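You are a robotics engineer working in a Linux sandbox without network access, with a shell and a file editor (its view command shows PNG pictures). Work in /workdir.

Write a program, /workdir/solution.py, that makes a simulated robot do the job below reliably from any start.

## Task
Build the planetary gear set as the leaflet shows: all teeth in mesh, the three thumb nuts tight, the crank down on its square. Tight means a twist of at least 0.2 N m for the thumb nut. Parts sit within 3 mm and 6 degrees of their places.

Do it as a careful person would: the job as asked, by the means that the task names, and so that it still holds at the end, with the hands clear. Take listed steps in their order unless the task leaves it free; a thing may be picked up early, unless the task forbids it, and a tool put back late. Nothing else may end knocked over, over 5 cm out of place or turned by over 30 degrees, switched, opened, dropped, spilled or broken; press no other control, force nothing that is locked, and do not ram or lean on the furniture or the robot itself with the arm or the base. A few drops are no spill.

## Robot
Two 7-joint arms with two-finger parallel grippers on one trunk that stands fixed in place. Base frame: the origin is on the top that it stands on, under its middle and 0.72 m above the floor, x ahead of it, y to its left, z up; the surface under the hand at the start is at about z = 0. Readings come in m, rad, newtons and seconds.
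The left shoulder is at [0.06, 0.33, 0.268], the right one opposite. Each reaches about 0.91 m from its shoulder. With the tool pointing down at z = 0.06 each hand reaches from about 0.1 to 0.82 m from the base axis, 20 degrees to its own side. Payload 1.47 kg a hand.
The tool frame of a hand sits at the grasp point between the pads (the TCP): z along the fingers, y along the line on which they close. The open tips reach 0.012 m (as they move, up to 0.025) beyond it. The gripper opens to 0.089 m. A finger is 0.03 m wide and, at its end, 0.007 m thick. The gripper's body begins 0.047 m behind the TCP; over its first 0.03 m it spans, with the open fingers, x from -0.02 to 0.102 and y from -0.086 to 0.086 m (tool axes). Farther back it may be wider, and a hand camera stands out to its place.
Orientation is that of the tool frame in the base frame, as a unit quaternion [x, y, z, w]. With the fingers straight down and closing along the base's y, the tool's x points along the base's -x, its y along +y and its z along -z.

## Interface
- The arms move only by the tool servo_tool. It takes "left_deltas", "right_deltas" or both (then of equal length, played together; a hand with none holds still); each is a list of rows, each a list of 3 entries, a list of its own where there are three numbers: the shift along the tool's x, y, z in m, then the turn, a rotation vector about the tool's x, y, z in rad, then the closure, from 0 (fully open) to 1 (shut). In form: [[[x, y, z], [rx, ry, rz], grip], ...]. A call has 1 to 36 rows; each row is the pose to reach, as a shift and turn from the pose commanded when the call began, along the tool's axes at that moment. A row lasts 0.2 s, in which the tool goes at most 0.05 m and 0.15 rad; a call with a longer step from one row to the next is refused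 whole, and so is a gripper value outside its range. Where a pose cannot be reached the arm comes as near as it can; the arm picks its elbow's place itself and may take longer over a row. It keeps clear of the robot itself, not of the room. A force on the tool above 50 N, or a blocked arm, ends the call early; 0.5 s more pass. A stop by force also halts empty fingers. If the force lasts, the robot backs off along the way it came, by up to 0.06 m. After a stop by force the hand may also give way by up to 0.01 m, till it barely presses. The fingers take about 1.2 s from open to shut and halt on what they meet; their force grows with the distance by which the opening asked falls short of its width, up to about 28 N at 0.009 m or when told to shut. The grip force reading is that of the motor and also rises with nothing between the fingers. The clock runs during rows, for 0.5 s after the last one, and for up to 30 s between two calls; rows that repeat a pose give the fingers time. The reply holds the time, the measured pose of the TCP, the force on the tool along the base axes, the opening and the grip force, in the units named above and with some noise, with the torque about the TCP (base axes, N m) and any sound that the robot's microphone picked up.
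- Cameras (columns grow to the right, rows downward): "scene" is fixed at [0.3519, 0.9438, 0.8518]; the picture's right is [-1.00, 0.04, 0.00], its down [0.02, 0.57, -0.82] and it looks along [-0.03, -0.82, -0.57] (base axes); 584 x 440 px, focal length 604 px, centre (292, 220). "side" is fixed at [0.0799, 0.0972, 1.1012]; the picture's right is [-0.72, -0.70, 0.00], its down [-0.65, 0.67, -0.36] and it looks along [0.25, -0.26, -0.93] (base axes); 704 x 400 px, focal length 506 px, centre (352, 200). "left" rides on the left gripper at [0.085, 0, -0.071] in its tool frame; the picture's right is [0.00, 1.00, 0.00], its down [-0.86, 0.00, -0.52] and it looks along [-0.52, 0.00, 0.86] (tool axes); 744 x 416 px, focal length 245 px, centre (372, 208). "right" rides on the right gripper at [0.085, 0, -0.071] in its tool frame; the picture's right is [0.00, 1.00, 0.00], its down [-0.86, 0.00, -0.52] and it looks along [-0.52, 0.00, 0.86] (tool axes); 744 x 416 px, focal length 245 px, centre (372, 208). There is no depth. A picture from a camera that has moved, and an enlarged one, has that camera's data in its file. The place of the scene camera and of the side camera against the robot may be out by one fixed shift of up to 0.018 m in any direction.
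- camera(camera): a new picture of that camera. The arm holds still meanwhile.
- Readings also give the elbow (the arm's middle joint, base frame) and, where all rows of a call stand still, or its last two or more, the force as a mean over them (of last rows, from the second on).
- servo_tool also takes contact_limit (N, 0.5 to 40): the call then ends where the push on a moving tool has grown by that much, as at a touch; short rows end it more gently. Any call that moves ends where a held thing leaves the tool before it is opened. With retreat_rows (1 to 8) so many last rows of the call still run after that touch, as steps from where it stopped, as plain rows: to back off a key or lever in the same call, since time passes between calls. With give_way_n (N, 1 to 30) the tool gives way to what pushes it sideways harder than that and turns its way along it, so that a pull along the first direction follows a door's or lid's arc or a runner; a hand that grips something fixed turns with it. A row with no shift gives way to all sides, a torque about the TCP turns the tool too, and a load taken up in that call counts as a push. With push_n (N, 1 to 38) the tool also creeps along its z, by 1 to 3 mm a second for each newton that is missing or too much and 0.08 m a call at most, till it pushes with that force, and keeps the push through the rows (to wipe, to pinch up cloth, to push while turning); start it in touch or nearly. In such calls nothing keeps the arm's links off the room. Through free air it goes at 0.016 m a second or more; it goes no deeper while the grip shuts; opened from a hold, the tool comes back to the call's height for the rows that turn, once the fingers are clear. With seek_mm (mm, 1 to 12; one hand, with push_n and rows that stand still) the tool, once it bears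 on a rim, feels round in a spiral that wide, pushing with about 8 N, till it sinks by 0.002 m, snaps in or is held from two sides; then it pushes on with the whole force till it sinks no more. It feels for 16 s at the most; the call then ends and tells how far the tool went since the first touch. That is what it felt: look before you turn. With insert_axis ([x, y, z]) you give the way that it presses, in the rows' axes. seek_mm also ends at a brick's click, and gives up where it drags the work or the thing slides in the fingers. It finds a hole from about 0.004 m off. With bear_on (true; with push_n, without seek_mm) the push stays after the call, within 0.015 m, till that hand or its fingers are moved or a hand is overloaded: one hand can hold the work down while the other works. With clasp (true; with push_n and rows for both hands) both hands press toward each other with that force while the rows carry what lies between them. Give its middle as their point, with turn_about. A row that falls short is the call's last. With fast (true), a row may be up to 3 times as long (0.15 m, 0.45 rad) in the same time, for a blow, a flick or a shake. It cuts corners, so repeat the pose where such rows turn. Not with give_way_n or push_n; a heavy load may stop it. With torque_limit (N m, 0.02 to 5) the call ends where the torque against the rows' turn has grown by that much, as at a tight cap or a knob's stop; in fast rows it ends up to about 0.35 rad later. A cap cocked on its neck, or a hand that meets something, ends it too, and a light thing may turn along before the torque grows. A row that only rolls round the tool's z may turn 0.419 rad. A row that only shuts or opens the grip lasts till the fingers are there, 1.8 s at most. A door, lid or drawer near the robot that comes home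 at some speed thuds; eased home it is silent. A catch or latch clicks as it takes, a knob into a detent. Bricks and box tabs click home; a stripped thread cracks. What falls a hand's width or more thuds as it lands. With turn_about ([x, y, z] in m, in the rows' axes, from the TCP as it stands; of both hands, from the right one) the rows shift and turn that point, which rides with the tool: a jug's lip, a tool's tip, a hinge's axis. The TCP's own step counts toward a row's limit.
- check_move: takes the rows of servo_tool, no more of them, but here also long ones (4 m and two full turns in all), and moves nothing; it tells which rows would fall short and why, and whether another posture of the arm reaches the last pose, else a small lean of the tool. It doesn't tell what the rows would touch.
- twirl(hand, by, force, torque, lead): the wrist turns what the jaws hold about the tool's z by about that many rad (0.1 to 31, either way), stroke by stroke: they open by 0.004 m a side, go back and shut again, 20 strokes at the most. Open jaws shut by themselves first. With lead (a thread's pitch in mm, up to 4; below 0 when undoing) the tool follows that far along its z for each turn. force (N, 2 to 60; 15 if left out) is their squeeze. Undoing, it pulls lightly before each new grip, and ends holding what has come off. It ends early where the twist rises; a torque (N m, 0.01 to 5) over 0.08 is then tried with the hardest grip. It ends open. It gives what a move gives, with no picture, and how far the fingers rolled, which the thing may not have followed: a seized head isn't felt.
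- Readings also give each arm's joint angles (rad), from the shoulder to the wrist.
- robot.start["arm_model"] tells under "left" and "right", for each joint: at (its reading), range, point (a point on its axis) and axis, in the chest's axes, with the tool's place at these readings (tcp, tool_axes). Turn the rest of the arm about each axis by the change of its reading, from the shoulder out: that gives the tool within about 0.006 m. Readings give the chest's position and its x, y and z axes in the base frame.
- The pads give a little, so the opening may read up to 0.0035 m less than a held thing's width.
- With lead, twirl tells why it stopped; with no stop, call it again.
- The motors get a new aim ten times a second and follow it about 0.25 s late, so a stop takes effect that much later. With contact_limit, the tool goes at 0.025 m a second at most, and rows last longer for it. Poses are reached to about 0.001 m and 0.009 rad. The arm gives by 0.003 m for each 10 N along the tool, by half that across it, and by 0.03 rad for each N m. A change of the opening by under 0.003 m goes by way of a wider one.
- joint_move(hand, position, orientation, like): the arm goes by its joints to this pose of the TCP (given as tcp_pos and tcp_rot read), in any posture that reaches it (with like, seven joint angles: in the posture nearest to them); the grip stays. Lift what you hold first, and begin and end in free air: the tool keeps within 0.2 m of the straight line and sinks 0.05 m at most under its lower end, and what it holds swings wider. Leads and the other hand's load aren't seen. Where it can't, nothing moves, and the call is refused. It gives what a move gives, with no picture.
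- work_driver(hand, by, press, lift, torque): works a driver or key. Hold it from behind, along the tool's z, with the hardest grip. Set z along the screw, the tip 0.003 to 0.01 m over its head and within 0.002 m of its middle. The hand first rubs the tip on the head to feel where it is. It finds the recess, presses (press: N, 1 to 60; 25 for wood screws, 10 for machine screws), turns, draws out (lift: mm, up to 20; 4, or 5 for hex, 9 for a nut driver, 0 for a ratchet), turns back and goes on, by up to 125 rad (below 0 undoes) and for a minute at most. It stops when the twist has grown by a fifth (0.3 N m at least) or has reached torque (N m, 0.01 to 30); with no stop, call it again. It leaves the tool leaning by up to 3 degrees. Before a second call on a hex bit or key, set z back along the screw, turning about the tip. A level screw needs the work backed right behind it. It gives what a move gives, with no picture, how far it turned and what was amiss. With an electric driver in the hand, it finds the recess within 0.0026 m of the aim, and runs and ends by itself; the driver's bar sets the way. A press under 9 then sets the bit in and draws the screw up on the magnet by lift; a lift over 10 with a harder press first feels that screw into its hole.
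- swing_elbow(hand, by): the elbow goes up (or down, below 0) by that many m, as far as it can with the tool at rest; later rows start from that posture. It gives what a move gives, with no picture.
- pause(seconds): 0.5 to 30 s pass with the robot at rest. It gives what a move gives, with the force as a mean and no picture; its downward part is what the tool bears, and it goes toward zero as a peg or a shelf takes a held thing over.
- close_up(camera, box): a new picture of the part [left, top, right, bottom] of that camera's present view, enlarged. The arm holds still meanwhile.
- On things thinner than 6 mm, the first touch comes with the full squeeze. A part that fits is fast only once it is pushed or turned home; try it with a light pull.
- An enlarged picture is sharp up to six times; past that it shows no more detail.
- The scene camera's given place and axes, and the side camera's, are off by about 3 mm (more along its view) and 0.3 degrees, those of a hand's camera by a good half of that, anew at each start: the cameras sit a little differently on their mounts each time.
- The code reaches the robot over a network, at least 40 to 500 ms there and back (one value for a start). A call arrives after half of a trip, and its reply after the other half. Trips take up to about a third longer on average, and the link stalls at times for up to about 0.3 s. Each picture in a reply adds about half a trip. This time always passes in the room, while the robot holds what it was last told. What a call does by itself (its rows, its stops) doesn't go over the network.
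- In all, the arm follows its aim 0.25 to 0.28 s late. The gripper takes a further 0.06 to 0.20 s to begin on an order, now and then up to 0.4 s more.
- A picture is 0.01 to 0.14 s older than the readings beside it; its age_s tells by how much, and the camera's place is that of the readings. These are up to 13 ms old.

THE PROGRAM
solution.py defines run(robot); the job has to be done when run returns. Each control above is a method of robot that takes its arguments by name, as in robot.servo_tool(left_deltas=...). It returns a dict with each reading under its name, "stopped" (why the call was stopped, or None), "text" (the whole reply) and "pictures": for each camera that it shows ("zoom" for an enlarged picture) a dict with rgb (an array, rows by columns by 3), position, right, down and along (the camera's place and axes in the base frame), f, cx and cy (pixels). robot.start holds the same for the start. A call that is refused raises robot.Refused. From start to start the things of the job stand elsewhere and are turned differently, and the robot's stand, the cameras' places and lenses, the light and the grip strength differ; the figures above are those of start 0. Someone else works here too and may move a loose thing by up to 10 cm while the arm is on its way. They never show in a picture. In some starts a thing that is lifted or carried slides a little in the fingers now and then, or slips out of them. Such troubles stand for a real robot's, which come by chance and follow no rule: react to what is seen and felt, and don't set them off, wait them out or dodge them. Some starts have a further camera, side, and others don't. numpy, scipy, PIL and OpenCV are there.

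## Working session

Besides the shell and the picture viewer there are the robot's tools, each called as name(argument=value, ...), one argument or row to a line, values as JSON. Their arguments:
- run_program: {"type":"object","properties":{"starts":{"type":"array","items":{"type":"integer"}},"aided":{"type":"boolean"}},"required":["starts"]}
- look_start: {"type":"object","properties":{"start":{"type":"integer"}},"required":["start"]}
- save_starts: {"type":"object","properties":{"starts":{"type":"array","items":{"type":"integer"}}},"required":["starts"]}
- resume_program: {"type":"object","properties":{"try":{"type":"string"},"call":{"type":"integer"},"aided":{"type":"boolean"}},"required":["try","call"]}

Start 0 reads:
clock: 0.0
left_tcp_pos: [0.4627, 0.0025, 0.3168]
left_tcp_rot: [0.0, 1.0, 0.0, 0.0]
left_force: [-0.8, -0.6, -0.1]
left_wrist_torque: [-0.01, 0.0, 0.01]
left_opening: 0.089
left_grip_force: 0.1
left_joint angles: [0.536, 0.14, 0.159, 1.62, -0.023, 1.384, -2.443]
left_elbow: [0.1339, 0.2755, 0.5521]
right_tcp_pos: [0.407, -0.4756, 0.3242]
right_tcp_rot: [0.0, 1.0, 0.0, 0.0]
right_force: [-0.3, -0.1, 0.6]
right_wrist_torque: [0.01, 0.0, -0.02]
right_opening: 0.0889
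right_grip_force: 0.0
right_joint angles: [-1.134, -0.438, 0.593, 2.107, 0.243, 1.41, 2.515]
right_elbow: [0.0494, -0.2394, 0.5535]
chest position: [0.0, -0.0003, 0.2678]
chest axes: [[1.0, 0.0, 0.0], [0.0, 1.0, 0.0], [0.0, 0.0, 1.0]]
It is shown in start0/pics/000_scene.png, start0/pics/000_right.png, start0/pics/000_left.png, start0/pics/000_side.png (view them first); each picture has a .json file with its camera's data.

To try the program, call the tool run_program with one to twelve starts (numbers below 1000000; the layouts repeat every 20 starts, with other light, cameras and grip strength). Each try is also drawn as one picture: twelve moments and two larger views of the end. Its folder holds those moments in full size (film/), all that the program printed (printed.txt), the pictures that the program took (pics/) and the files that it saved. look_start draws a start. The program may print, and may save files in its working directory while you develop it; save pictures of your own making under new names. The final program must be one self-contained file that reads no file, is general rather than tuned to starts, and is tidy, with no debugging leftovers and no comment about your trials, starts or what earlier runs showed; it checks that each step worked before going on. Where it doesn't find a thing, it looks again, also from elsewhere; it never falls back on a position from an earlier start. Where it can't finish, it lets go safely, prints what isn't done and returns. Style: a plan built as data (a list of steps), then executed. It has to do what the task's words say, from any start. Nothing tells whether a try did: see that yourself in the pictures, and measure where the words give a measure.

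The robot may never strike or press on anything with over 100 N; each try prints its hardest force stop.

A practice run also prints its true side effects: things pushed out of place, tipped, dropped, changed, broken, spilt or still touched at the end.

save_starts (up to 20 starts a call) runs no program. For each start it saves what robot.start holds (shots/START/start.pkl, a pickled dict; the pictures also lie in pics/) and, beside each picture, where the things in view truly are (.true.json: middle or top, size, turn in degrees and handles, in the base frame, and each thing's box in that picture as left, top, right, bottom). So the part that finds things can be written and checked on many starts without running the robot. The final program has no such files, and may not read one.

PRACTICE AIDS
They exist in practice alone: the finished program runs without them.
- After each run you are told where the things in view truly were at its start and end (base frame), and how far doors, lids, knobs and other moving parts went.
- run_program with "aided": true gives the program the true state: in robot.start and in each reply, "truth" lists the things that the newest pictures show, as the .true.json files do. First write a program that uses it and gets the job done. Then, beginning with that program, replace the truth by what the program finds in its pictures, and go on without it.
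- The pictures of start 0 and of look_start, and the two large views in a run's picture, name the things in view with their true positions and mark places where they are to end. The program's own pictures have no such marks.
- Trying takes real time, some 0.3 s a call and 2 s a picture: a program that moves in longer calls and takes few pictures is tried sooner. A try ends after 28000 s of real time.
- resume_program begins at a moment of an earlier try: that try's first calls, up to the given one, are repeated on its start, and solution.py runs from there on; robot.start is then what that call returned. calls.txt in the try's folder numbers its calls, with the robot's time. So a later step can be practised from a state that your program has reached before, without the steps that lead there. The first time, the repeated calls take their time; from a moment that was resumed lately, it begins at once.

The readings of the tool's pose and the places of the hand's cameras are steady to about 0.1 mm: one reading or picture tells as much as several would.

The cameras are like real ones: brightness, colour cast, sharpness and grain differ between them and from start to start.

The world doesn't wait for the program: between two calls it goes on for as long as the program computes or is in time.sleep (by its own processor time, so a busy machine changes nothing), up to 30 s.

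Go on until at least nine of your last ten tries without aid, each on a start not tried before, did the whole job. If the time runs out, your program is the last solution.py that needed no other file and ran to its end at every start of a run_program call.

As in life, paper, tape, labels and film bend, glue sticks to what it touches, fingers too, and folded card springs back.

```bash
cd /workdir; ls -laR . | head -50; nproc; free -g; python3 -c "import cv2, scipy, numpy; print(cv2.__version__, scipy.__version__, numpy.__version__)"; python3 --version; pip list 2>/dev/null
```

```text
.:
total 16
drwxr-xr-x  4 agent agent 4096 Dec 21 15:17 .
drwxr-xr-x 22 root  root  4096 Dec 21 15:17 ..
drwxr-xr-x  2 agent agent 4096 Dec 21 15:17 pics
drwxr-xr-x  3 agent agent 4096 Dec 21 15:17 start0

./pics:
total 8
drwxr-xr-x 2 agent agent 4096 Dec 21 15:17 .
drwxr-xr-x 4 agent agent 4096 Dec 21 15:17 ..

./start0:
total 12
drwxr-xr-x 3 agent agent 4096 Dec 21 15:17 .
drwxr-xr-x 4 agent agent 4096 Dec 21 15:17 ..
drwxr-xr-x 2 agent agent 4096 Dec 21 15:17 pics

./start0/pics:
total 1628
drwxr-xr-x 2 agent agent   4096 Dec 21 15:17 .
drwxr-xr-x 3 agent agent   4096 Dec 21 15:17 ..
-rw-r--r-- 1 agent agent    195 Jan  1  1970 000_left.json
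-rw-r--r-- 1 agent agent 400852 Jan  1  1970 000_left.png
-rw-r--r-- 1 agent agent    197 Jan  1  1970 000_right.json
-rw-r--r-- 1 agent agent 398205 Jan  1  1970 000_right.png
-rw-r--r-- 1 agent agent    197 Jan  1  1970 000_scene.json
-rw-r--r-- 1 agent agent 413759 Jan  1  1970 000_scene.png
-rw-r--r-- 1 agent agent    199 Jan  1  1970 000_side.json
-rw-r--r-- 1 agent agent 419200 Jan  1  1970 000_side.png
2
               total        used        free      shared  buff/cache   available
Mem:               3           0           3           0           0           3
Swap:              0           0           0
4.12.0 1.16.1 2.3.5
Python 3.13.15
```

View /workdir/start0/pics/000_scene.png

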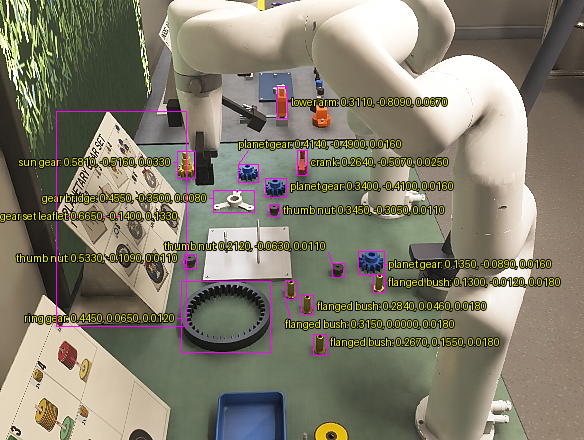

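View /workdir/start0/pics/000_right.png

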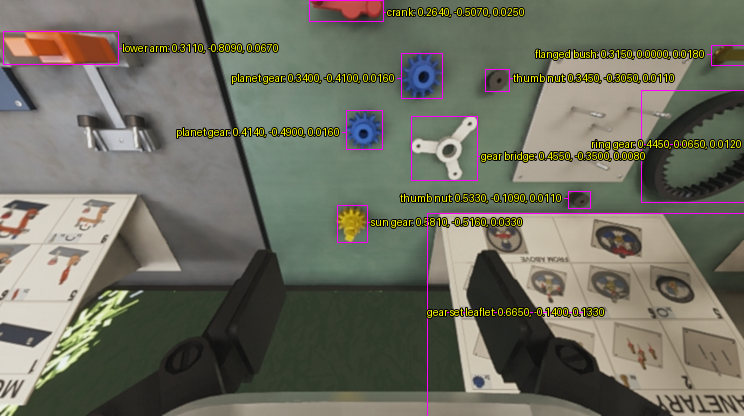

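View /workdir/start0/pics/000_left.png

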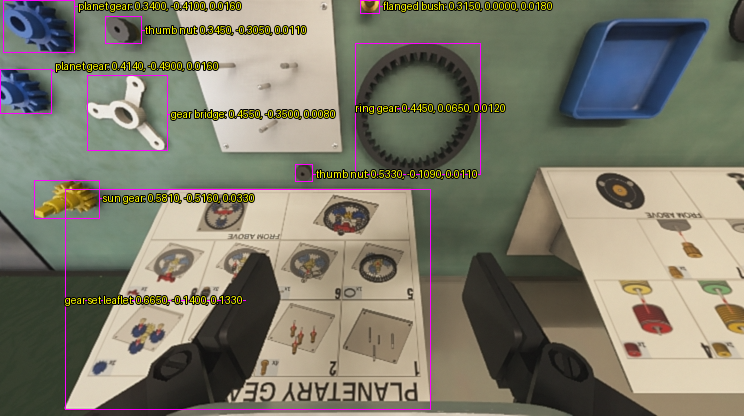

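View /workdir/start0/pics/000_side.png

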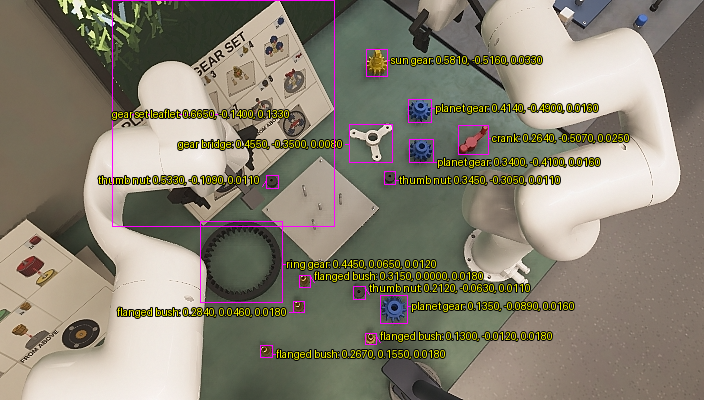

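save_starts(
  starts=[0,1,2,3,4,5,6,7,8,9,10,11,12,13,14,15,16,17,18,19],
)

```text
shots/0: start.pkl, pics/000_scene.true.json, pics/000_right.true.json, pics/000_left.true.json, pics/000_side.true.json
shots/1: start.pkl, pics/000_scene.true.json, pics/000_right.true.json, pics/000_left.true.json, pics/000_side.true.json
shots/2: start.pkl, pics/000_scene.true.json, pics/000_right.true.json, pics/000_left.true.json, pics/000_side.true.json
shots/3: start.pkl, pics/000_scene.true.json, pics/000_right.true.json, pics/000_left.true.json, pics/000_side.true.json
shots/4: start.pkl, pics/000_scene.true.json, pics/000_right.true.json, pics/000_left.true.json, pics/000_side.true.json
shots/5: start.pkl, pics/000_scene.true.json, pics/000_right.true.json, pics/000_left.true.json, pics/000_side.true.json
shots/6: start.pkl, pics/000_scene.true.json, pics/000_right.true.json, pics/000_left.true.json, pics/000_side.true.json
shots/7: start.pkl, pics/000_scene.true.json, pics/000_right.true.json, pics/000_left.true.json, pics/000_side.true.json
shots/8: start.pkl, pics/000_scene.true.json, pics/000_right.true.json, pics/000_left.true.json, pics/000_side.true.json
shots/9: start.pkl, pics/000_scene.true.json, pics/000_right.true.json, pics/000_left.true.json, pics/000_side.true.json
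shots/10: start.pkl, pics/000_scene.true.json, pics/000_right.true.json, pics/000_left.true.json, pics/000_side.true.json
shots/11: start.pkl, pics/000_scene.true.json, pics/000_right.true.json, pics/000_left.true.json, pics/000_side.true.json
shots/12: start.pkl, pics/000_scene.true.json, pics/000_right.true.json, pics/000_left.true.json, pics/000_side.true.json
shots/13: start.pkl, pics/000_scene.true.json, pics/000_right.true.json, pics/000_left.true.json, pics/000_side.true.json
shots/14: start.pkl, pics/000_scene.true.json, pics/000_right.true.json, pics/000_left.true.json, pics/000_side.true.json
shots/15: start.pkl, pics/000_scene.true.json, pics/000_right.true.json, pics/000_left.true.json, pics/000_side.true.json
shots/16: start.pkl, pics/000_scene.true.json, pics/000_right.true.json, pics/000_left.true.json, pics/000_side.true.json
shots/17: start.pkl, pics/000_scene.true.json, pics/000_right.true.json, pics/000_left.true.json, pics/000_side.true.json
shots/18: start.pkl, pics/000_scene.true.json, pics/000_right.true.json, pics/000_left.true.json, pics/000_side.true.json
shots/19: start.pkl, pics/000_scene.true.json, pics/000_right.true.json, pics/000_left.true.json, pics/000_side.true.json
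```

```bash
cd /workdir; cat start0/pics/*.json; ls -R shots | head -40; cat shots/0/pics/*left.true.json
```

```text
{"position": [0.3768, 0.0025, 0.3864], "right": [0.0014, 1.0, -0.0002], "down": [0.8554, -0.0011, 0.518], "along": [0.518, -0.0008, -0.8554], "f": 245.2, "cx": 372.0, "cy": 208.0, "age_s": 0.099}{"position": [0.3212, -0.4758, 0.3945], "right": [0.0014, 1.0, 0.0001], "down": [0.8554, -0.0012, 0.5179], "along": [0.5179, -0.0007, -0.8554], "f": 245.2, "cx": 372.0, "cy": 208.0, "age_s": 0.089}{"position": [0.3519, 0.9438, 0.8518], "right": [-0.9992, 0.0388, 0.0], "down": [0.022, 0.5668, -0.8236], "along": [-0.0319, -0.8229, -0.5672], "f": 604.4, "cx": 292.0, "cy": 220.0, "age_s": 0.112}{"position": [0.0799, 0.0972, 1.1012], "right": [-0.7189, -0.6951, 0.0], "down": [-0.6475, 0.6696, -0.3637], "along": [0.2529, -0.2615, -0.9315], "f": 505.6, "cx": 352.0, "cy": 200.0, "age_s": 0.095}shots:
0
1
10
11
12
13
14
15
16
17
18
19
2
3
4
5
6
7
8
9

shots/0:
pics
start.pkl

shots/0/pics:
000_left.json
000_left.png
000_left.true.json
000_right.json
000_right.png
000_right.true.json
000_scene.json
000_scene.png
000_scene.true.json
000_side.json
000_side.png
000_side.true.json

{"time_s": 0.0, "things": [{"name": "flanged bush", "centre": [0.315, 0.0, 0.018], "size": [0.023, 0.023, 0.036], "yaw": -146.0, "tilt": 0, "foot_top_z": [0.0, 0.036], "box": [360, 0, 379, 13]}, {"name": "flanged bush", "centre": [0.267, 0.155, 0.018], "size": [0.023, 0.023, 0.036], "yaw": 23.0, "tilt": 0, "foot_top_z": [0.0, 0.036]}, {"name": "flanged bush", "centre": [0.284, 0.046, 0.018], "size": [0.023, 0.023, 0.036], "yaw": 19.0, "tilt": 0, "foot_top_z": [0.0, 0.036]}, {"name": "flanged bush", "centre": [0.13, -0.012, 0.018], "size": [0.023, 0.023, 0.036], "yaw": 174.0, "tilt": 0, "foot_top_z":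 [0.0, 0.036]}, {"name": "sun gear", "centre": [0.581, -0.516, 0.033], "size": [0.055, 0.055, 0.066], "yaw": -31.0, "tilt": 0, "foot_top_z": [0.0, 0.066], "box": [34, 180, 99, 218]}, {"name": "planet gear", "centre": [0.135, -0.089, 0.016], "size": [0.055, 0.055, 0.032], "yaw": 38.0, "tilt": 0, "foot_top_z": [0.0, 0.032]}, {"name": "planet gear", "centre": [0.414, -0.49, 0.016], "size": [0.055, 0.055, 0.032], "yaw": 174.0, "tilt": 0, "foot_top_z": [0.0, 0.032], "box": [0, 69, 51, 113]}, {"name": "planet gear", "centre": [0.34, -0.41, 0.016], "size": [0.055, 0.055, 0.032], "yaw": -79.0, "tilt": 0, "foot_top_z": [0.0, 0.032], "box": [3, 0, 74, 52]}, {"name": "ring gear", "centre": [0.445, 0.065, 0.012], "size": [0.174, 0.171, 0.024], "yaw": -87.0, "tilt": 0, "foot_top_z": [0.0, 0.024], "box": [355, 43, 480, 174]}, {"name": "gear bridge", "centre": [0.455, -0.35, 0.008], "size": [0.105, 0.094, 0.016], "yaw": -65.0, "tilt": 0, "foot_top_z": [0.0, 0.016], "box": [87, 75, 167, 150]}, {"name": "crank", "centre": [0.264, -0.507, 0.025], "size": [0.083, 0.027, 0.05], "yaw": -95.0, "tilt": 0, "foot_top_z": [0.0, 0.05]}, {"name": "thumb nut", "centre": [0.212, -0.063, 0.011], "size": [0.026, 0.026, 0.022], "yaw": -12.0, "tilt": 0, "foot_top_z": [0.0, 0.022]}, {"name": "thumb nut", "centre": [0.533, -0.109, 0.011], "size": [0.026, 0.026, 0.022], "yaw": -12.0, "tilt": 0, "foot_top_z": [0.0, 0.022], "box": [295, 164, 312, 181]}, {"name": "thumb nut", "centre": [0.345, -0.305, 0.011], "size": [0.026, 0.026, 0.022], "yaw": 81.0, "tilt": 0, "foot_top_z": [0.0, 0.022], "box": [105, 16, 141, 43]}, {"name": "gear set leaflet", "centre": [0.665, -0.14, 0.133], "size": [0.42, 0.193, 0.265], "yaw": -90.0, "tilt": 0, "foot_top_z": [0.0, 0.265], "box": [65, 189, 430, 409]}, {"name": "lower arm",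 "centre": [0.311, -0.809, 0.067], "size": [0.046, 0.028, 0.127], "yaw": -90.0, "tilt": 3, "foot_top_z": [0.003, 0.132]}]}
```

```bash
cd /workdir; python3 -c "
import pickle, numpy as np
s=pickle.load(open('shots/0/start.pkl','rb'))
def show(d,ind=0):
    for k,v in d.items():
        if isinstance(v,dict): print(' '*ind,k); show(v,ind+2)
        elif isinstance(v,np.ndarray) and v.size>20: print(' '*ind,k,v.shape,v.dtype)
        else: print(' '*ind,k,repr(v)[:1500])
show(s)
"; cat shots/0/pics/*scene.true.json
python3 - <<'E'
from PIL import Image
for part in range(4):
    im=Image.new('RGB',(704*2,400*3))
    for i in range(5):
        a=Image.open(f'/workdir/shots/{part*5+i}/pics/000_side.png'); im.paste(a,((i%2)*704,(i//2)*400))
    im.save(f'/workdir/pics/side{part}.png')
E
```

```text
 stopped None
 text 'clock: 0.0\nleft_tcp_pos: [0.4627, 0.0025, 0.3168]\nleft_tcp_rot: [0.0, 1.0, 0.0, 0.0]\nleft_force: [-0.8, -0.6, -0.1]\nleft_wrist_torque: [-0.01, 0.0, 0.01]\nleft_opening: 0.089\nleft_grip_force: 0.1\nleft_joint angles: [0.536, 0.14, 0.159, 1.62, -0.023, 1.384, -2.443]\nleft_elbow: [0.1339, 0.2755, 0.5521]\nright_tcp_pos: [0.407, -0.4756, 0.3242]\nright_tcp_rot: [0.0, 1.0, 0.0, 0.0]\nright_force: [-0.3, -0.1, 0.6]\nright_wrist_torque: [0.01, 0.0, -0.02]\nright_opening: 0.0889\nright_grip_force: 0.0\nright_joint angles: [-1.134, -0.438, 0.593, 2.107, 0.243, 1.41, 2.515]\nright_elbow: [0.0494, -0.2394, 0.5535]\nchest position: [0.0, -0.0003, 0.2678]\nchest axes: [[1.0, 0.0, 0.0], [0.0, 1.0, 0.0], [0.0, 0.0, 1.0]]'
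 clock 0.0
 left_tcp_pos [0.4627, 0.0025, 0.3168]
 left_tcp_rot [0.0, 1.0, 0.0, 0.0]
 left_force [-0.8, -0.6, -0.1]
 left_wrist_torque [-0.01, 0.0, 0.01]
 left_opening 0.089
 left_grip_force 0.1
 left_joint angles [0.536, 0.14, 0.159, 1.62, -0.023, 1.384, -2.443]
 left_elbow [0.1339, 0.2755, 0.5521]
 right_tcp_pos [0.407, -0.4756, 0.3242]
 right_tcp_rot [0.0, 1.0, 0.0, 0.0]
 right_force [-0.3, -0.1, 0.6]
 right_wrist_torque [0.01, 0.0, -0.02]
 right_opening 0.0889
 right_grip_force 0.0
 right_joint angles [-1.134, -0.438, 0.593, 2.107, 0.243, 1.41, 2.515]
 right_elbow [0.0494, -0.2394, 0.5535]
 chest position [0.0, -0.0003, 0.2678]
 chest axes [[1.0, 0.0, 0.0], [0.0, 1.0, 0.0], [0.0, 0.0, 1.0]]
 pictures
   scene
     position array([0.3519, 0.9438, 0.8518])
     right array([-0.9992,  0.0388,  0.    ])
     down array([ 0.022 ,  0.5668, -0.8236])
     along array([-0.0319, -0.8229, -0.5672])
     f 604.4
     cx 292.0
     cy 220.0
     age_s 0.112
     rgb (440, 584, 3) uint8
   right
     position array([ 0.3212, -0.4758,  0.3945])
     right array([1.4e-03, 1.0e+00, 1.0e-04])
     down array([ 0.8554, -0.0012,  0.5179])
     along array([ 5.179e-01, -7.000e-04, -8.554e-01])
     f 245.2
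     cx 372.0
     cy 208.0
     age_s 0.089
     rgb (416, 744, 3) uint8
   left
     position array([0.3768, 0.0025, 0.3864])
     right array([ 1.4e-03,  1.0e+00, -2.0e-04])
     down array([ 0.8554, -0.0011,  0.518 ])
     along array([ 5.180e-01, -8.000e-04, -8.554e-01])
     f 245.2
     cx 372.0
     cy 208.0
     age_s 0.099
     rgb (416, 744, 3) uint8
   side
     position array([0.0799, 0.0972, 1.1012])
     right array([-0.7189, -0.6951,  0.    ])
     down array([-0.6475,  0.6696, -0.3637])
     along array([ 0.2529, -0.2615, -0.9315])
     f 505.6
     cx 352.0
     cy 200.0
     age_s 0.095
     rgb (400, 704, 3) uint8
 arm_model
   left
     at [0.53669, 0.1391, 0.15952, 1.62036, -0.02234, 1.38387, -2.44276]
     range [[-3.05433, 3.05433], [-2.02458, 2.05949], [-3.05433, 3.05433], [-0.05236, 3.15905], [-3.05433, 3.05433], [-1.65806, 3.10669], [-3.05433, 3.05433]]
     point [[0.06, 0.33, 0.0], [0.06, 0.33, 0.0], [0.0949, 0.3092, 0.2902], [0.1348, 0.2758, 0.283], [0.4046, 0.0514, 0.2955], [0.4046, 0.0514, 0.2955], [0.4628, 0.0025, 0.1985]]
     axis [[0.0, 0.0, -1.0], [0.5113, 0.8594, 0.0], [-0.1192, 0.0709, -0.9903], [0.6399, 0.7681, -0.022], [-0.7523, 0.6321, 0.1858], [0.6433, 0.7656, 0.0], [-0.0001, 0.0001, 1.0]]
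     slides [False, False, False, False, False, False, False]
     tcp [0.4628, 0.0025, 0.0487]
     tool_axes [[-1.0, -0.0001, -0.0001], [-0.0001, 1.0, -0.0001], [0.0001, -0.0001, -1.0]]
   right
     at [-1.13499, -0.43755, 0.59289, 2.10644, 0.24225, 1.40988, 2.51484]
     range [[-3.05433, 3.05433], [-2.02458, 2.05949], [-3.05433, 3.05433], [-0.05236, 3.15905], [-3.05433, 3.05433], [-1.65806, 3.10669], [-3.05433, 3.05433]]
     point [[0.06, -0.33, 0.0], [0.06, -0.33, 0.0], [0.0076, -0.2174, 0.2654], [0.0508, -0.2408, 0.2839], [0.3453, -0.4311, 0.3033], [0.3453, -0.4311, 0.3033], [0.4069, -0.4757, 0.2063]]
     axis [[0.0, 0.0, 1.0], [0.9066, 0.4221, 0.0], [-0.1788, 0.3841, 0.9058], [0.5382, 0.8089, -0.2368], [0.7995, -0.5789, -0.1601], [0.5864, 0.81, 0.0], [0.0001, 0.0, -1.0]]
     slides [False, False, False, False, False, False, False]
     tcp [0.4069, -0.4757, 0.0565]
     tool_axes [[-1.0, -0.0001, -0.0001], [-0.0001, 1.0, 0.0], [0.0001, 0.0, -1.0]]
{"time_s": 0.0, "things": [{"name": "flanged bush", "centre": [0.315, 0.0, 0.018], "size": [0.023, 0.023, 0.036], "yaw": -146.0, "tilt": 0, "foot_top_z": [0.0, 0.036], "box": [285, 280, 296, 299]}, {"name": "flanged bush", "centre": [0.267, 0.155, 0.018], "size": [0.023, 0.023, 0.036], "yaw": 23.0, "tilt": 0, "foot_top_z": [0.0, 0.036], "box": [313, 334, 326, 355]}, {"name": "flanged bush", "centre": [0.284, 0.046, 0.018], "size": [0.023, 0.023, 0.036], "yaw": 19.0, "tilt": 0, "foot_top_z": [0.0, 0.036], "box": [301, 295, 313, 314]}, {"name": "flanged bush", "centre": [0.13, -0.012, 0.018], "size": [0.023, 0.023, 0.036], "yaw": 174.0, "tilt": 0, "foot_top_z": [0.0, 0.036], "box": [373, 274, 384, 292]}, {"name": "sun gear", "centre": [0.581, -0.516, 0.033], "size": [0.055, 0.055, 0.066], "yaw": -31.0, "tilt": 0, "foot_top_z":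 [0.0, 0.066], "box": [177, 151, 195, 178]}, {"name": "planet gear", "centre": [0.135, -0.089, 0.016], "size": [0.055, 0.055, 0.032], "yaw": 38.0, "tilt": 0, "foot_top_z": [0.0, 0.032], "box": [358, 251, 384, 274]}, {"name": "planet gear", "centre": [0.414, -0.49, 0.016], "size": [0.055, 0.055, 0.032], "yaw": 174.0, "tilt": 0, "foot_top_z": [0.0, 0.032], "box": [238, 164, 258, 182]}, {"name": "planet gear", "centre": [0.34, -0.41, 0.016], "size": [0.055, 0.055, 0.032], "yaw": -79.0, "tilt": 0, "foot_top_z": [0.0, 0.032], "box": [265, 178, 286, 197]}, {"name": "ring gear", "centre": [0.445, 0.065, 0.012], "size": [0.174, 0.171, 0.024], "yaw": -87.0, "tilt": 0, "foot_top_z": [0.0, 0.024], "box": [181, 281, 270, 352]}, {"name": "gear bridge", "centre": [0.455, -0.35, 0.008], "size": [0.105, 0.094, 0.016], "yaw": -65.0, "tilt": 0, "foot_top_z": [0.0, 0.016], "box": [213, 190, 254, 212]}, {"name": "crank", "centre": [0.264, -0.507, 0.025], "size": [0.083, 0.027, 0.05], "yaw": -95.0, "tilt": 0, "foot_top_z": [0.0, 0.05], "box": [297, 150, 307, 175]}, {"name": "thumb nut", "centre": [0.212, -0.063, 0.011], "size": [0.026, 0.026, 0.022], "yaw": -12.0, "tilt": 0, "foot_top_z": [0.0, 0.022], "box": [332, 263, 344, 277]}, {"name": "thumb nut", "centre": [0.533, -0.109, 0.011], "size": [0.026, 0.026, 0.022], "yaw": -12.0, "tilt": 0, "foot_top_z": [0.0, 0.022], "box": [184, 254, 196, 268]}, {"name": "thumb nut", "centre": [0.345, -0.305, 0.011], "size": [0.026, 0.026, 0.022], "yaw": 81.0, "tilt": 0, "foot_top_z": [0.0, 0.022], "box": [269, 204, 279, 216]}, {"name": "gear set leaflet", "centre": [0.665, -0.14, 0.133], "size": [0.42, 0.193, 0.265], "yaw": -90.0, "tilt": 0, "foot_top_z": [0.0, 0.265], "box": [56, 111, 186, 326]}, {"name": "lower arm", "centre": [0.311, -0.809, 0.067], "size":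 [0.046, 0.028, 0.127], "yaw": -90.0, "tilt": 3, "foot_top_z": [0.003, 0.132], "box": [277, 86, 287, 118]}]}
```

View /workdir/pics/side0.png

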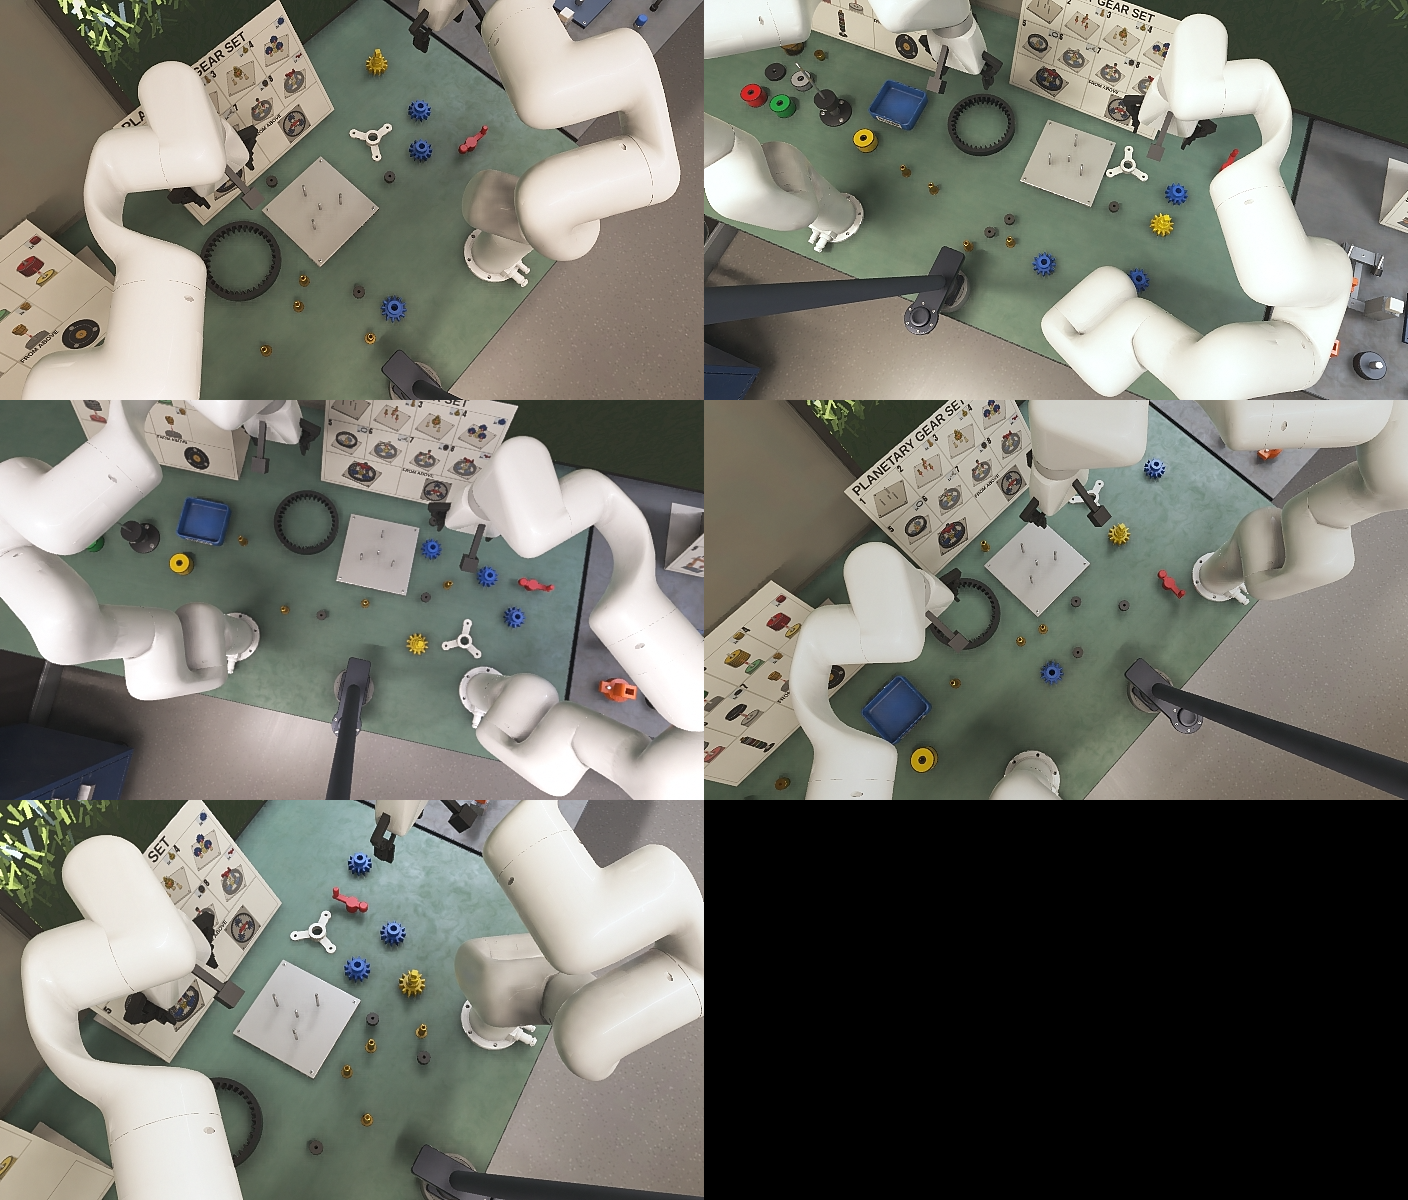

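```bash
cd /workdir; cat > lay.py <<'E'
import json,glob,pickle,numpy as np,cv2,collections
allt={}
for s in range(20):
    T={}
    for f in glob.glob(f'shots/{s}/pics/*.true.json'):
        for t in json.load(open(f))['things']:
            T[(t['name'],tuple(t['centre']))]=t
    allt[s]=list(T.values())
    st=pickle.load(open(f'shots/{s}/start.pkl','rb'))
    c=collections.Counter(t['name'] for t in allt[s])
    print(s,dict(c),st['left_tcp_pos'],st['right_tcp_pos'],st['chest position'])
    print('   ',[(t['name'][:6],t['centre'],t['yaw'],t['size']) for t in allt[s] if t['name'] in('gear set leaflet',)], st['pictures']['left']['f'],st['pictures']['right']['f'],st['pictures']['scene']['position'],st['pictures']['scene']['f'])
col={'flanged bush':(0,150,200),'sun gear':(0,220,255),'planet gear':(255,80,0),'ring gear':(0,0,0),'gear bridge':(160,160,160),'crank':(0,0,255),'thumb nut':(60,60,60)}
W,H=400,260
im=np.full((H*5,W*4,3),255,np.uint8)
S=250
for s in range(20):
    ox,oy=(s%4)*W,(s//4)*H
    P=lambda x,y:(int(ox+W/2-y*S),int(oy+H-30-x*S))
    cv2.rectangle(im,(ox,oy),(ox+W,oy+H),(0,0,0),1)
    cv2.putText(im,str(s),(ox+5,oy+20),0,0.6,(0,0,0),1)
    for y in(0.33,-0.33): cv2.circle(im,P(0.06,y),16,(0,150,0),1)
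    cv2.circle(im,P(0,0),10,(0,150,0),1)
    for t in allt[s]:
        c=col.get(t['name'],(255,0,255))
        if t['name'] in col and t['name']!='crank': cv2.circle(im,P(*t['centre'][:2]),int(t['size'][0]/2*S),c,-1 if t['name']!='ring gear' else 2)
        else:
            a=np.radians(t['yaw']);R=np.array([[np.cos(a),-np.sin(a)],[np.sin(a),np.cos(a)]])
            pts=[P(*(np.array(t['centre'][:2])+R@np.array([sx*t['size'][0]/2,sy*t['size'][1]/2]))) for sx,sy in((1,1),(1,-1),(-1,-1),(-1,1))]
            cv2.polylines(im,[np.array(pts)],True,c,1)
cv2.imwrite('pics/lay.png',im)
for n in col:
    P=np.array([t['centre'] for s in allt for t in allt[s] if t['name']==n]);print(n,P.min(0),P.max(0),set(tuple(t['size']) for s in allt for t in allt[s] if t['name']==n))
E
python3 lay.py
```

```text
0 {'flanged bush': 4, 'sun gear': 1, 'planet gear': 3, 'ring gear': 1, 'gear bridge': 1, 'crank': 1, 'thumb nut': 3, 'gear set leaflet': 1, 'lower arm': 1} [0.4627, 0.0025, 0.3168] [0.407, -0.4756, 0.3242] [0.0, -0.0003, 0.2678]
    [('gear s', [0.665, -0.14, 0.133], -90.0, [0.42, 0.193, 0.265])] 245.2 245.2 [0.3519 0.9438 0.8518] 604.4
1 {'flanged bush': 4, 'sun gear': 1, 'planet gear': 3, 'ring gear': 1, 'gear bridge': 1, 'crank': 1, 'thumb nut': 3, 'scrap tray': 1, 'gear set leaflet': 1} [0.3829, 0.0824, 0.2912] [0.3958, -0.3264, 0.2963] [0.0001, -0.0001, 0.268]
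    [('gear s', [0.654, -0.118, 0.133], -93.0, [0.42, 0.193, 0.265])] 245.2 245.2 [ 0.24   -0.9646  0.7348] 604.4
2 {'flanged bush': 4, 'sun gear': 1, 'planet gear': 3, 'ring gear': 1, 'gear bridge': 1, 'crank': 1, 'thumb nut': 3, 'gear set leaflet': 1, 'scrap tray': 1} [0.4593, 0.249, 0.32] [0.3651, -0.1413, 0.3127] [0.0, 0.0, 0.2679]
    [('gear s', [0.621, -0.004, 0.133], -91.0, [0.42, 0.193, 0.265])] 245.2 245.2 [ 0.2831 -0.7635  0.7207] 475.9
3 {'flanged bush': 4, 'sun gear': 1, 'planet gear': 3, 'ring gear': 1, 'gear bridge': 1, 'crank': 1, 'thumb nut': 3, 'scrap tray': 1, 'gear set leaflet': 1} [0.412, 0.2111, 0.2665] [0.3812, -0.0891, 0.3198] [-0.0001, -0.0001, 0.2681]
    [('gear s', [0.668, -0.042, 0.133], -90.0, [0.42, 0.193, 0.265])] 245.2 245.2 [ 0.6145 -0.5986  0.8948] 431.4
4 {'flanged bush': 4, 'sun gear': 1, 'planet gear': 3, 'ring gear': 1, 'gear bridge': 1, 'crank': 1, 'thumb nut': 3, 'gear set leaflet': 1} [0.4627, -0.0046, 0.3666] [0.332, -0.3801, 0.3681] [-0.0001, -0.0001, 0.2681]
    [('gear s', [0.673, -0.142, 0.133], -90.0, [0.42, 0.193, 0.265])] 245.2 245.2 [ 0.3035 -1.0511  1.1331] 604.4
5 {'flanged bush': 4, 'sun gear': 1, 'planet gear': 3, 'ring gear': 1, 'gear bridge': 1, 'crank': 1, 'thumb nut': 3, 'scrap tray': 1, 'gear set leaflet': 1} [0.3845, 0.0746, 0.3474] [0.3366, -0.2, 0.3692] [0.0001, -0.0001, 0.2679]
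    [('gear s', [0.665, -0.14, 0.133], -90.0, [0.42, 0.193, 0.265])] 245.2 245.2 [ 0.3239 -0.7307  0.936 ] 432.3
6 {'flanged bush': 4, 'sun gear': 1, 'planet gear': 3, 'ring gear': 1, 'gear bridge': 1, 'crank': 1, 'thumb nut': 3, 'scrap tray': 1, 'gear set leaflet': 1} [0.3617, 0.1499, 0.3296] [0.3315, -0.2085, 0.3661] [0.0, -0.0, 0.2679]
    [('gear s', [0.665, -0.04, 0.133], -90.0, [0.42, 0.193, 0.265])] 245.2 245.2 [-0.1157  0.435   0.8724] 537.2
7 {'flanged bush': 4, 'sun gear': 1, 'planet gear': 3, 'ring gear': 1, 'gear bridge': 1, 'crank': 1, 'thumb nut': 3, 'gear set leaflet': 1, 'lower arm': 1} [0.4625, -0.0222, 0.3583] [0.3601, -0.477, 0.3612] [0.0001, -0.0, 0.2679]
    [('gear s', [0.67, -0.16, 0.133], -90.0, [0.42, 0.193, 0.265])] 245.2 245.2 [ 0.0241 -1.2189  0.948 ] 604.4
8 {'flanged bush': 4, 'sun gear': 1, 'planet gear': 3, 'ring gear': 1, 'gear bridge': 1, 'crank': 1, 'thumb nut': 3, 'gear set leaflet': 1, 'scrap tray': 1} [0.3289, 0.2122, 0.353] [0.3858, -0.0667, 0.3482] [0.0002, -0.0, 0.268]
    [('gear s', [0.665, 0.01, 0.133], -90.0, [0.42, 0.193, 0.265])] 245.2 245.2 [ 0.1928 -1.0496  0.9189] 604.4
9 {'flanged bush': 4, 'sun gear': 1, 'planet gear': 3, 'ring gear': 1, 'gear bridge': 1, 'crank': 1, 'thumb nut': 3, 'gear set leaflet': 1} [0.3343, 0.2035, 0.3698] [0.3731, -0.1194, 0.3486] [-0.0001, 0.0001, 0.2681]
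    [('gear s', [0.67, 0.05, 0.133], -91.0, [0.42, 0.193, 0.265])] 245.2 245.2 [0.1914 0.7449 0.8217] 496.1
10 {'flanged bush': 4, 'sun gear': 1, 'planet gear': 3, 'ring gear': 1, 'gear bridge': 1, 'crank': 1, 'thumb nut': 3, 'gear set leaflet': 1} [0.3767, 0.1069, 0.327] [0.4138, -0.2077, 0.2992] [0.0001, 0.0001, 0.2678]
    [('gear s', [0.565, 0.01, 0.133], -90.0, [0.42, 0.193, 0.265])] 245.2 245.2 [0.4393 0.8067 0.6744] 580.9
11 {'flanged bush': 4, 'sun gear': 1, 'planet gear': 3, 'ring gear': 1, 'gear bridge': 1, 'crank': 1, 'thumb nut': 3, 'gear set leaflet': 1} [0.4628, 0.0021, 0.2758] [0.3341, -0.3202, 0.3486] [0.0001, -0.0, 0.2679]
    [('gear s', [0.665, -0.04, 0.133], -90.0, [0.42, 0.193, 0.265])] 245.2 245.2 [0.6147 0.5189 0.8826] 586.6
12 {'flanged bush': 4, 'sun gear': 1, 'planet gear': 3, 'ring gear': 1, 'gear bridge': 1, 'crank': 1, 'thumb nut': 3, 'gear set leaflet': 1, 'lower arm': 1} [0.386, -0.0663, 0.2926] [0.3825, -0.485, 0.3641] [-0.0001, 0.0, 0.2681]
    [('gear s', [0.665, -0.14, 0.133], -90.0, [0.42, 0.193, 0.265])] 245.2 245.2 [0.5972 0.7938 0.811 ] 604.4
13 {'flanged bush': 4, 'sun gear': 1, 'planet gear': 3, 'ring gear': 1, 'gear bridge': 1, 'crank': 1, 'thumb nut': 3} [0.3173, 0.0445, 0.3693] [0.3617, -0.2884, 0.3717] [-0.0001, 0.0, 0.2681]
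    [] 245.2 245.2 [-0.1505 -0.4727  0.9124] 604.4
14 {'flanged bush': 4, 'sun gear': 1, 'planet gear': 3, 'ring gear': 1, 'gear bridge': 1, 'crank': 1, 'thumb nut': 3, 'gear set leaflet': 1, 'scrap tray': 1} [0.392, 0.2457, 0.3281] [0.3826, -0.083, 0.3089] [0.0, -0.0001, 0.268]
    [('gear s', [0.615, 0.01, 0.133], -90.0, [0.42, 0.193, 0.265])] 245.2 245.2 [ 0.4639 -0.9128  1.0725] 604.4
15 {'flanged bush': 4, 'sun gear': 1, 'planet gear': 3, 'ring gear': 1, 'gear bridge': 1, 'crank': 1, 'thumb nut': 3, 'gear set leaflet': 1} [0.3636, 0.1455, 0.3628] [0.4342, -0.1607, 0.2913] [-0.0001, -0.0, 0.2679]
    [('gear s', [0.615, 0.01, 0.133], -90.0, [0.42, 0.193, 0.265])] 245.2 245.2 [0.489  0.7625 0.6413] 520.5
16 {'flanged bush': 4, 'sun gear': 1, 'planet gear': 3, 'ring gear': 1, 'gear bridge': 1, 'crank': 1, 'thumb nut': 3, 'gear set leaflet': 1} [0.3706, 0.1267, 0.3515] [0.3702, -0.1277, 0.3025] [0.0001, -0.0002, 0.268]
    [('gear s', [0.661, -0.019, 0.133], -91.0, [0.42, 0.193, 0.265])] 245.2 245.2 [ 0.471  -1.0301  1.0069] 604.4
17 {'flanged bush': 4, 'sun gear': 1, 'planet gear': 3, 'ring gear': 1, 'gear bridge': 1, 'crank': 1, 'thumb nut': 3, 'gear set leaflet': 1, 'scrap tray': 1} [0.4628, 0.0081, 0.2917] [0.3542, -0.2979, 0.3639] [0.0001, -0.0001, 0.2681]
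    [('gear s', [0.665, -0.14, 0.133], -90.0, [0.42, 0.193, 0.265])] 245.2 245.2 [0.2543 0.6289 0.7266] 473.4
18 {'flanged bush': 4, 'sun gear': 1, 'planet gear': 3, 'ring gear': 1, 'gear bridge': 1, 'crank': 1, 'thumb nut': 3, 'gear set leaflet': 1} [0.3165, -0.0506, 0.374] [0.4498, -0.4683, 0.3659] [-0.0001, -0.0, 0.2681]
    [('gear s', [0.594, -0.015, 0.133], -88.0, [0.42, 0.193, 0.265])] 245.2 245.2 [-0.0892 -0.0272  0.7762] 233.3
19 {'flanged bush': 4, 'sun gear': 1, 'planet gear': 3, 'ring gear': 1, 'gear bridge': 1, 'crank': 1, 'thumb nut': 3, 'gear set leaflet': 1, 'lower arm': 1} [0.4626, 0.0132, 0.294] [0.4128, -0.5192, 0.3303] [-0.0, 0.0, 0.2678]
    [('gear s', [0.655, -0.098, 0.133], -90.0, [0.42, 0.193, 0.265])] 245.2 245.2 [0.1997 0.6415 0.6524] 498.1
flanged bush [ 0.076 -0.236  0.018] [0.535 0.394 0.018] {(0.023, 0.023, 0.036)}
sun gear [ 0.079 -0.516  0.033] [0.581 0.089 0.033] {(0.055, 0.055, 0.066)}
planet gear [ 0.08  -0.566  0.016] [0.655 0.127 0.016] {(0.055, 0.055, 0.032)}
ring gear [0.314 0.052 0.012] [0.458 0.27  0.012] {(0.174, 0.171, 0.024)}
gear bridge [ 0.188 -0.5    0.008] [ 0.586 -0.119  0.008] {(0.105, 0.094, 0.016)}
crank [ 0.132 -0.517  0.025] [ 0.69  -0.149  0.025] {(0.083, 0.027, 0.05)}
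thumb nut [ 0.057 -0.543  0.011] [0.534 0.401 0.011] {(0.026, 0.026, 0.022)}
```

View /workdir/pics/lay.png

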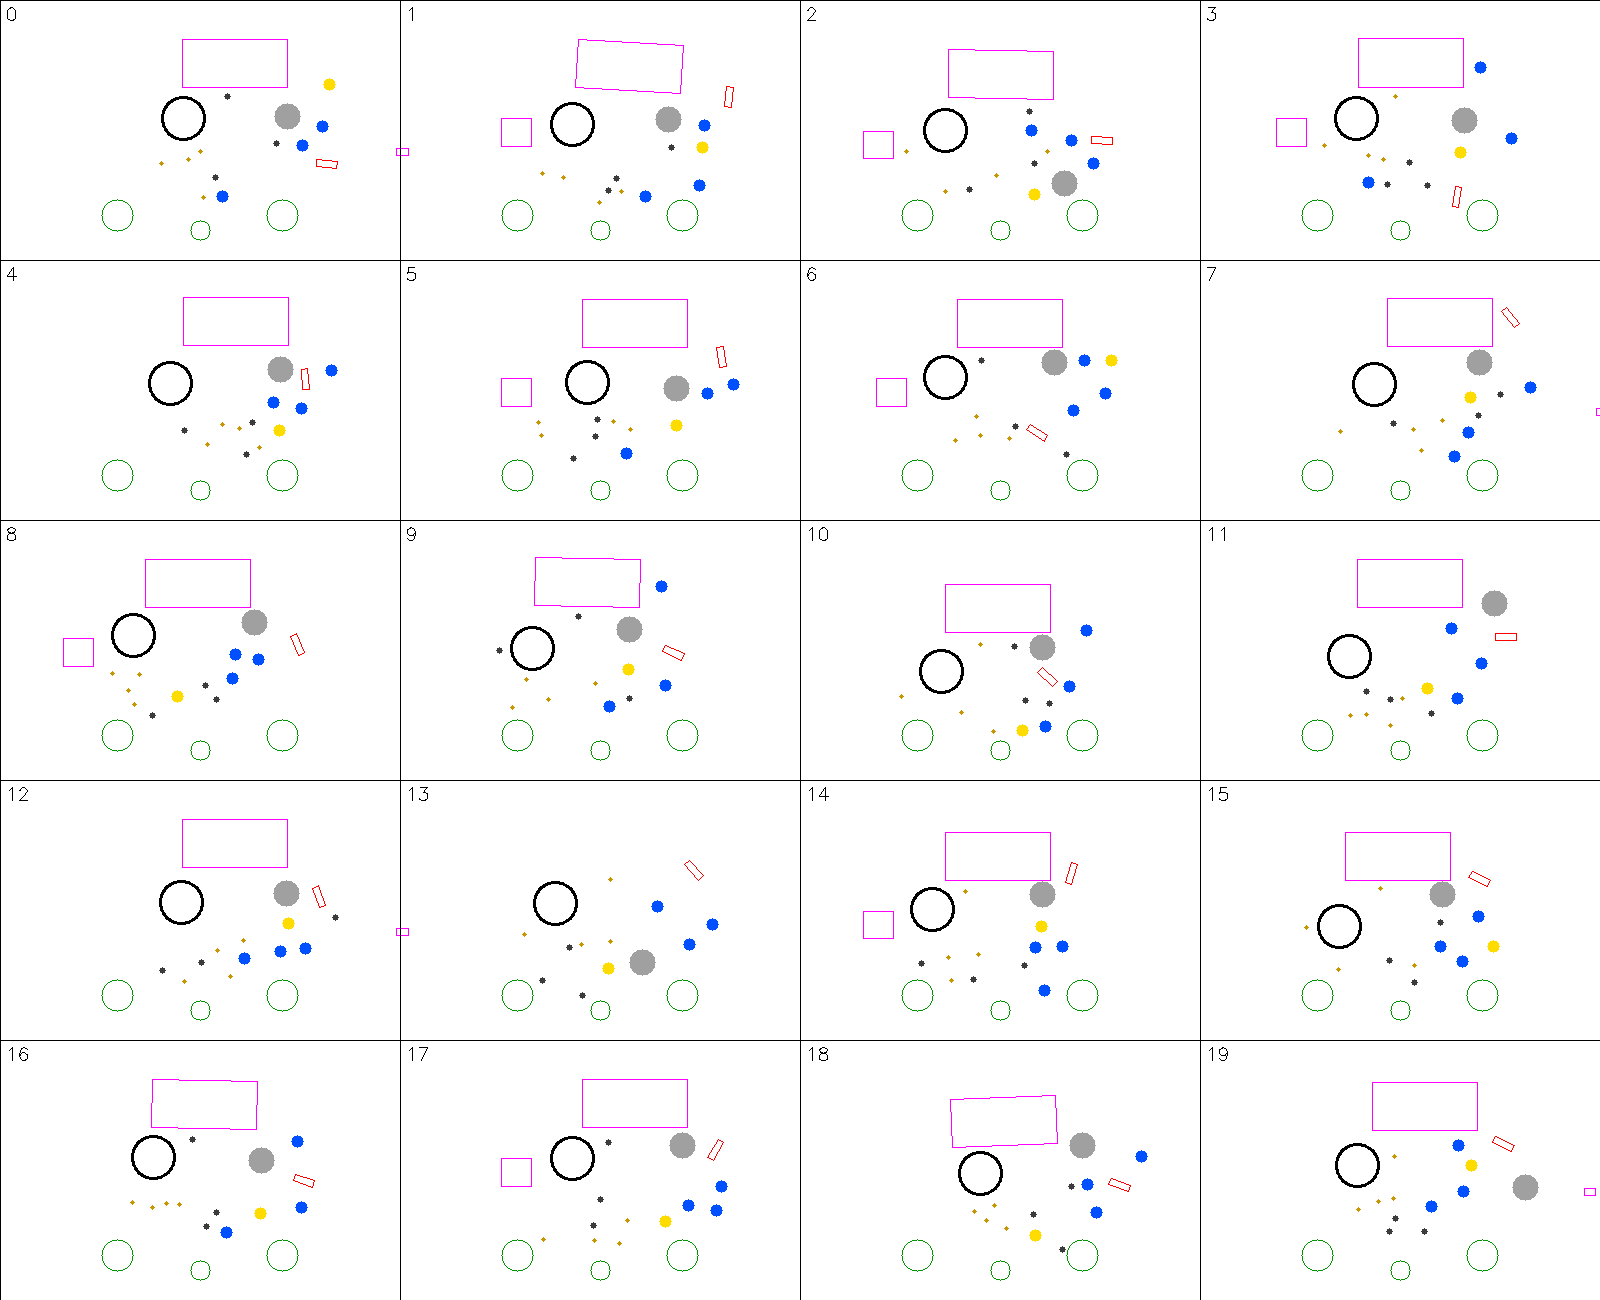

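```bash
cd /workdir; mkdir -p dev; cat > dev/base.py <<'E'
import numpy as np, cv2, pickle, time
from scipy.spatial.transform import Rotation as Rot
np.set_printoptions(precision=4, suppress=True, linewidth=160)
DOWN=np.array([[-1.,0,0],[0,1,0],[0,0,-1]])
def Rz(a): return Rot.from_rotvec([0,0,a]).as_matrix()
def Ry(a): return Rot.from_rotvec([0,a,0]).as_matrix()
def Rx(a): return Rot.from_rotvec([a,0,0]).as_matrix()
class Arm:
    def __init__(s,robot,name):
        s.r=robot; s.n=name; s.grip=0.; s.last=robot.start; s.sync()
    def meas(s): return np.array(s.last[s.n+'_tcp_pos']), Rot.from_quat(s.last[s.n+'_tcp_rot']).as_matrix()
    def sync(s): s.p,s.R=s.meas()
    def rows(s,p,R,grip,step=0.045,rstep=0.14):
        d=s.R.T@(np.array(p)-s.p); w=Rot.from_matrix(s.R.T@R).as_rotvec()
        n=int(max(1,np.ceil(np.linalg.norm(d)/step),np.ceil(np.linalg.norm(w)/rstep)))
        return [[(d*k/n).tolist(),(w*k/n).tolist(),grip] for k in range(1,n+1)]
    def move(s,p,R=None,grip=None,step=0.045,rstep=0.14,hold=0,**kw):
        R=s.R if R is None else R
        s.grip=s.grip if grip is None else grip
        rows=s.rows(p,R,s.grip,step,rstep); rows+= [rows[-1]]*hold
        t=time.time()
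        s.last=s.r.servo_tool(**{s.n+'_deltas':rows},**kw)
        s.p,s.R=np.array(p,float),R
        mp,mR=s.meas()
        print(s.n,'to',s.p,'err',(mp-s.p)*1000,np.degrees(Rot.from_matrix(mR@R.T).as_rotvec()),'F',s.last[s.n+'_force'],'open',s.last[s.n+'_opening'],'stop',s.last['stopped'],'t',s.last['clock'],'pics',list(s.last.get('pictures',{})),'q',s.last[s.n+'_joint angles'])
        if s.last['stopped']: print(s.last['text']); s.sync()
        return s.last
E
cat > dev/e1.py <<'E'
def run(robot):
    L=Arm(robot,'left'); R=Arm(robot,'right')
    R.move([0.35,-0.4,0.35],DOWN)
    r=L.move([0.42,0.0,0.3],Ry(-0.45)@DOWN)
    print(r['text']); print(r.keys())
    r=robot.camera(camera='left'); print(r['text'])
    for box in ([186,100,372,204],[372,100,558,204],[186,204,372,308],[372,204,558,308],[186,0,558,208]):
        r=robot.close_up(camera='left',box=box); z=r['pictures']['zoom']; print({k:(v if k!='rgb' else v.shape) for k,v in z.items()}, r['clock'])
    print(r['text'])
E
cat dev/base.py dev/e1.py > solution.py
```

```text
(no output)
```

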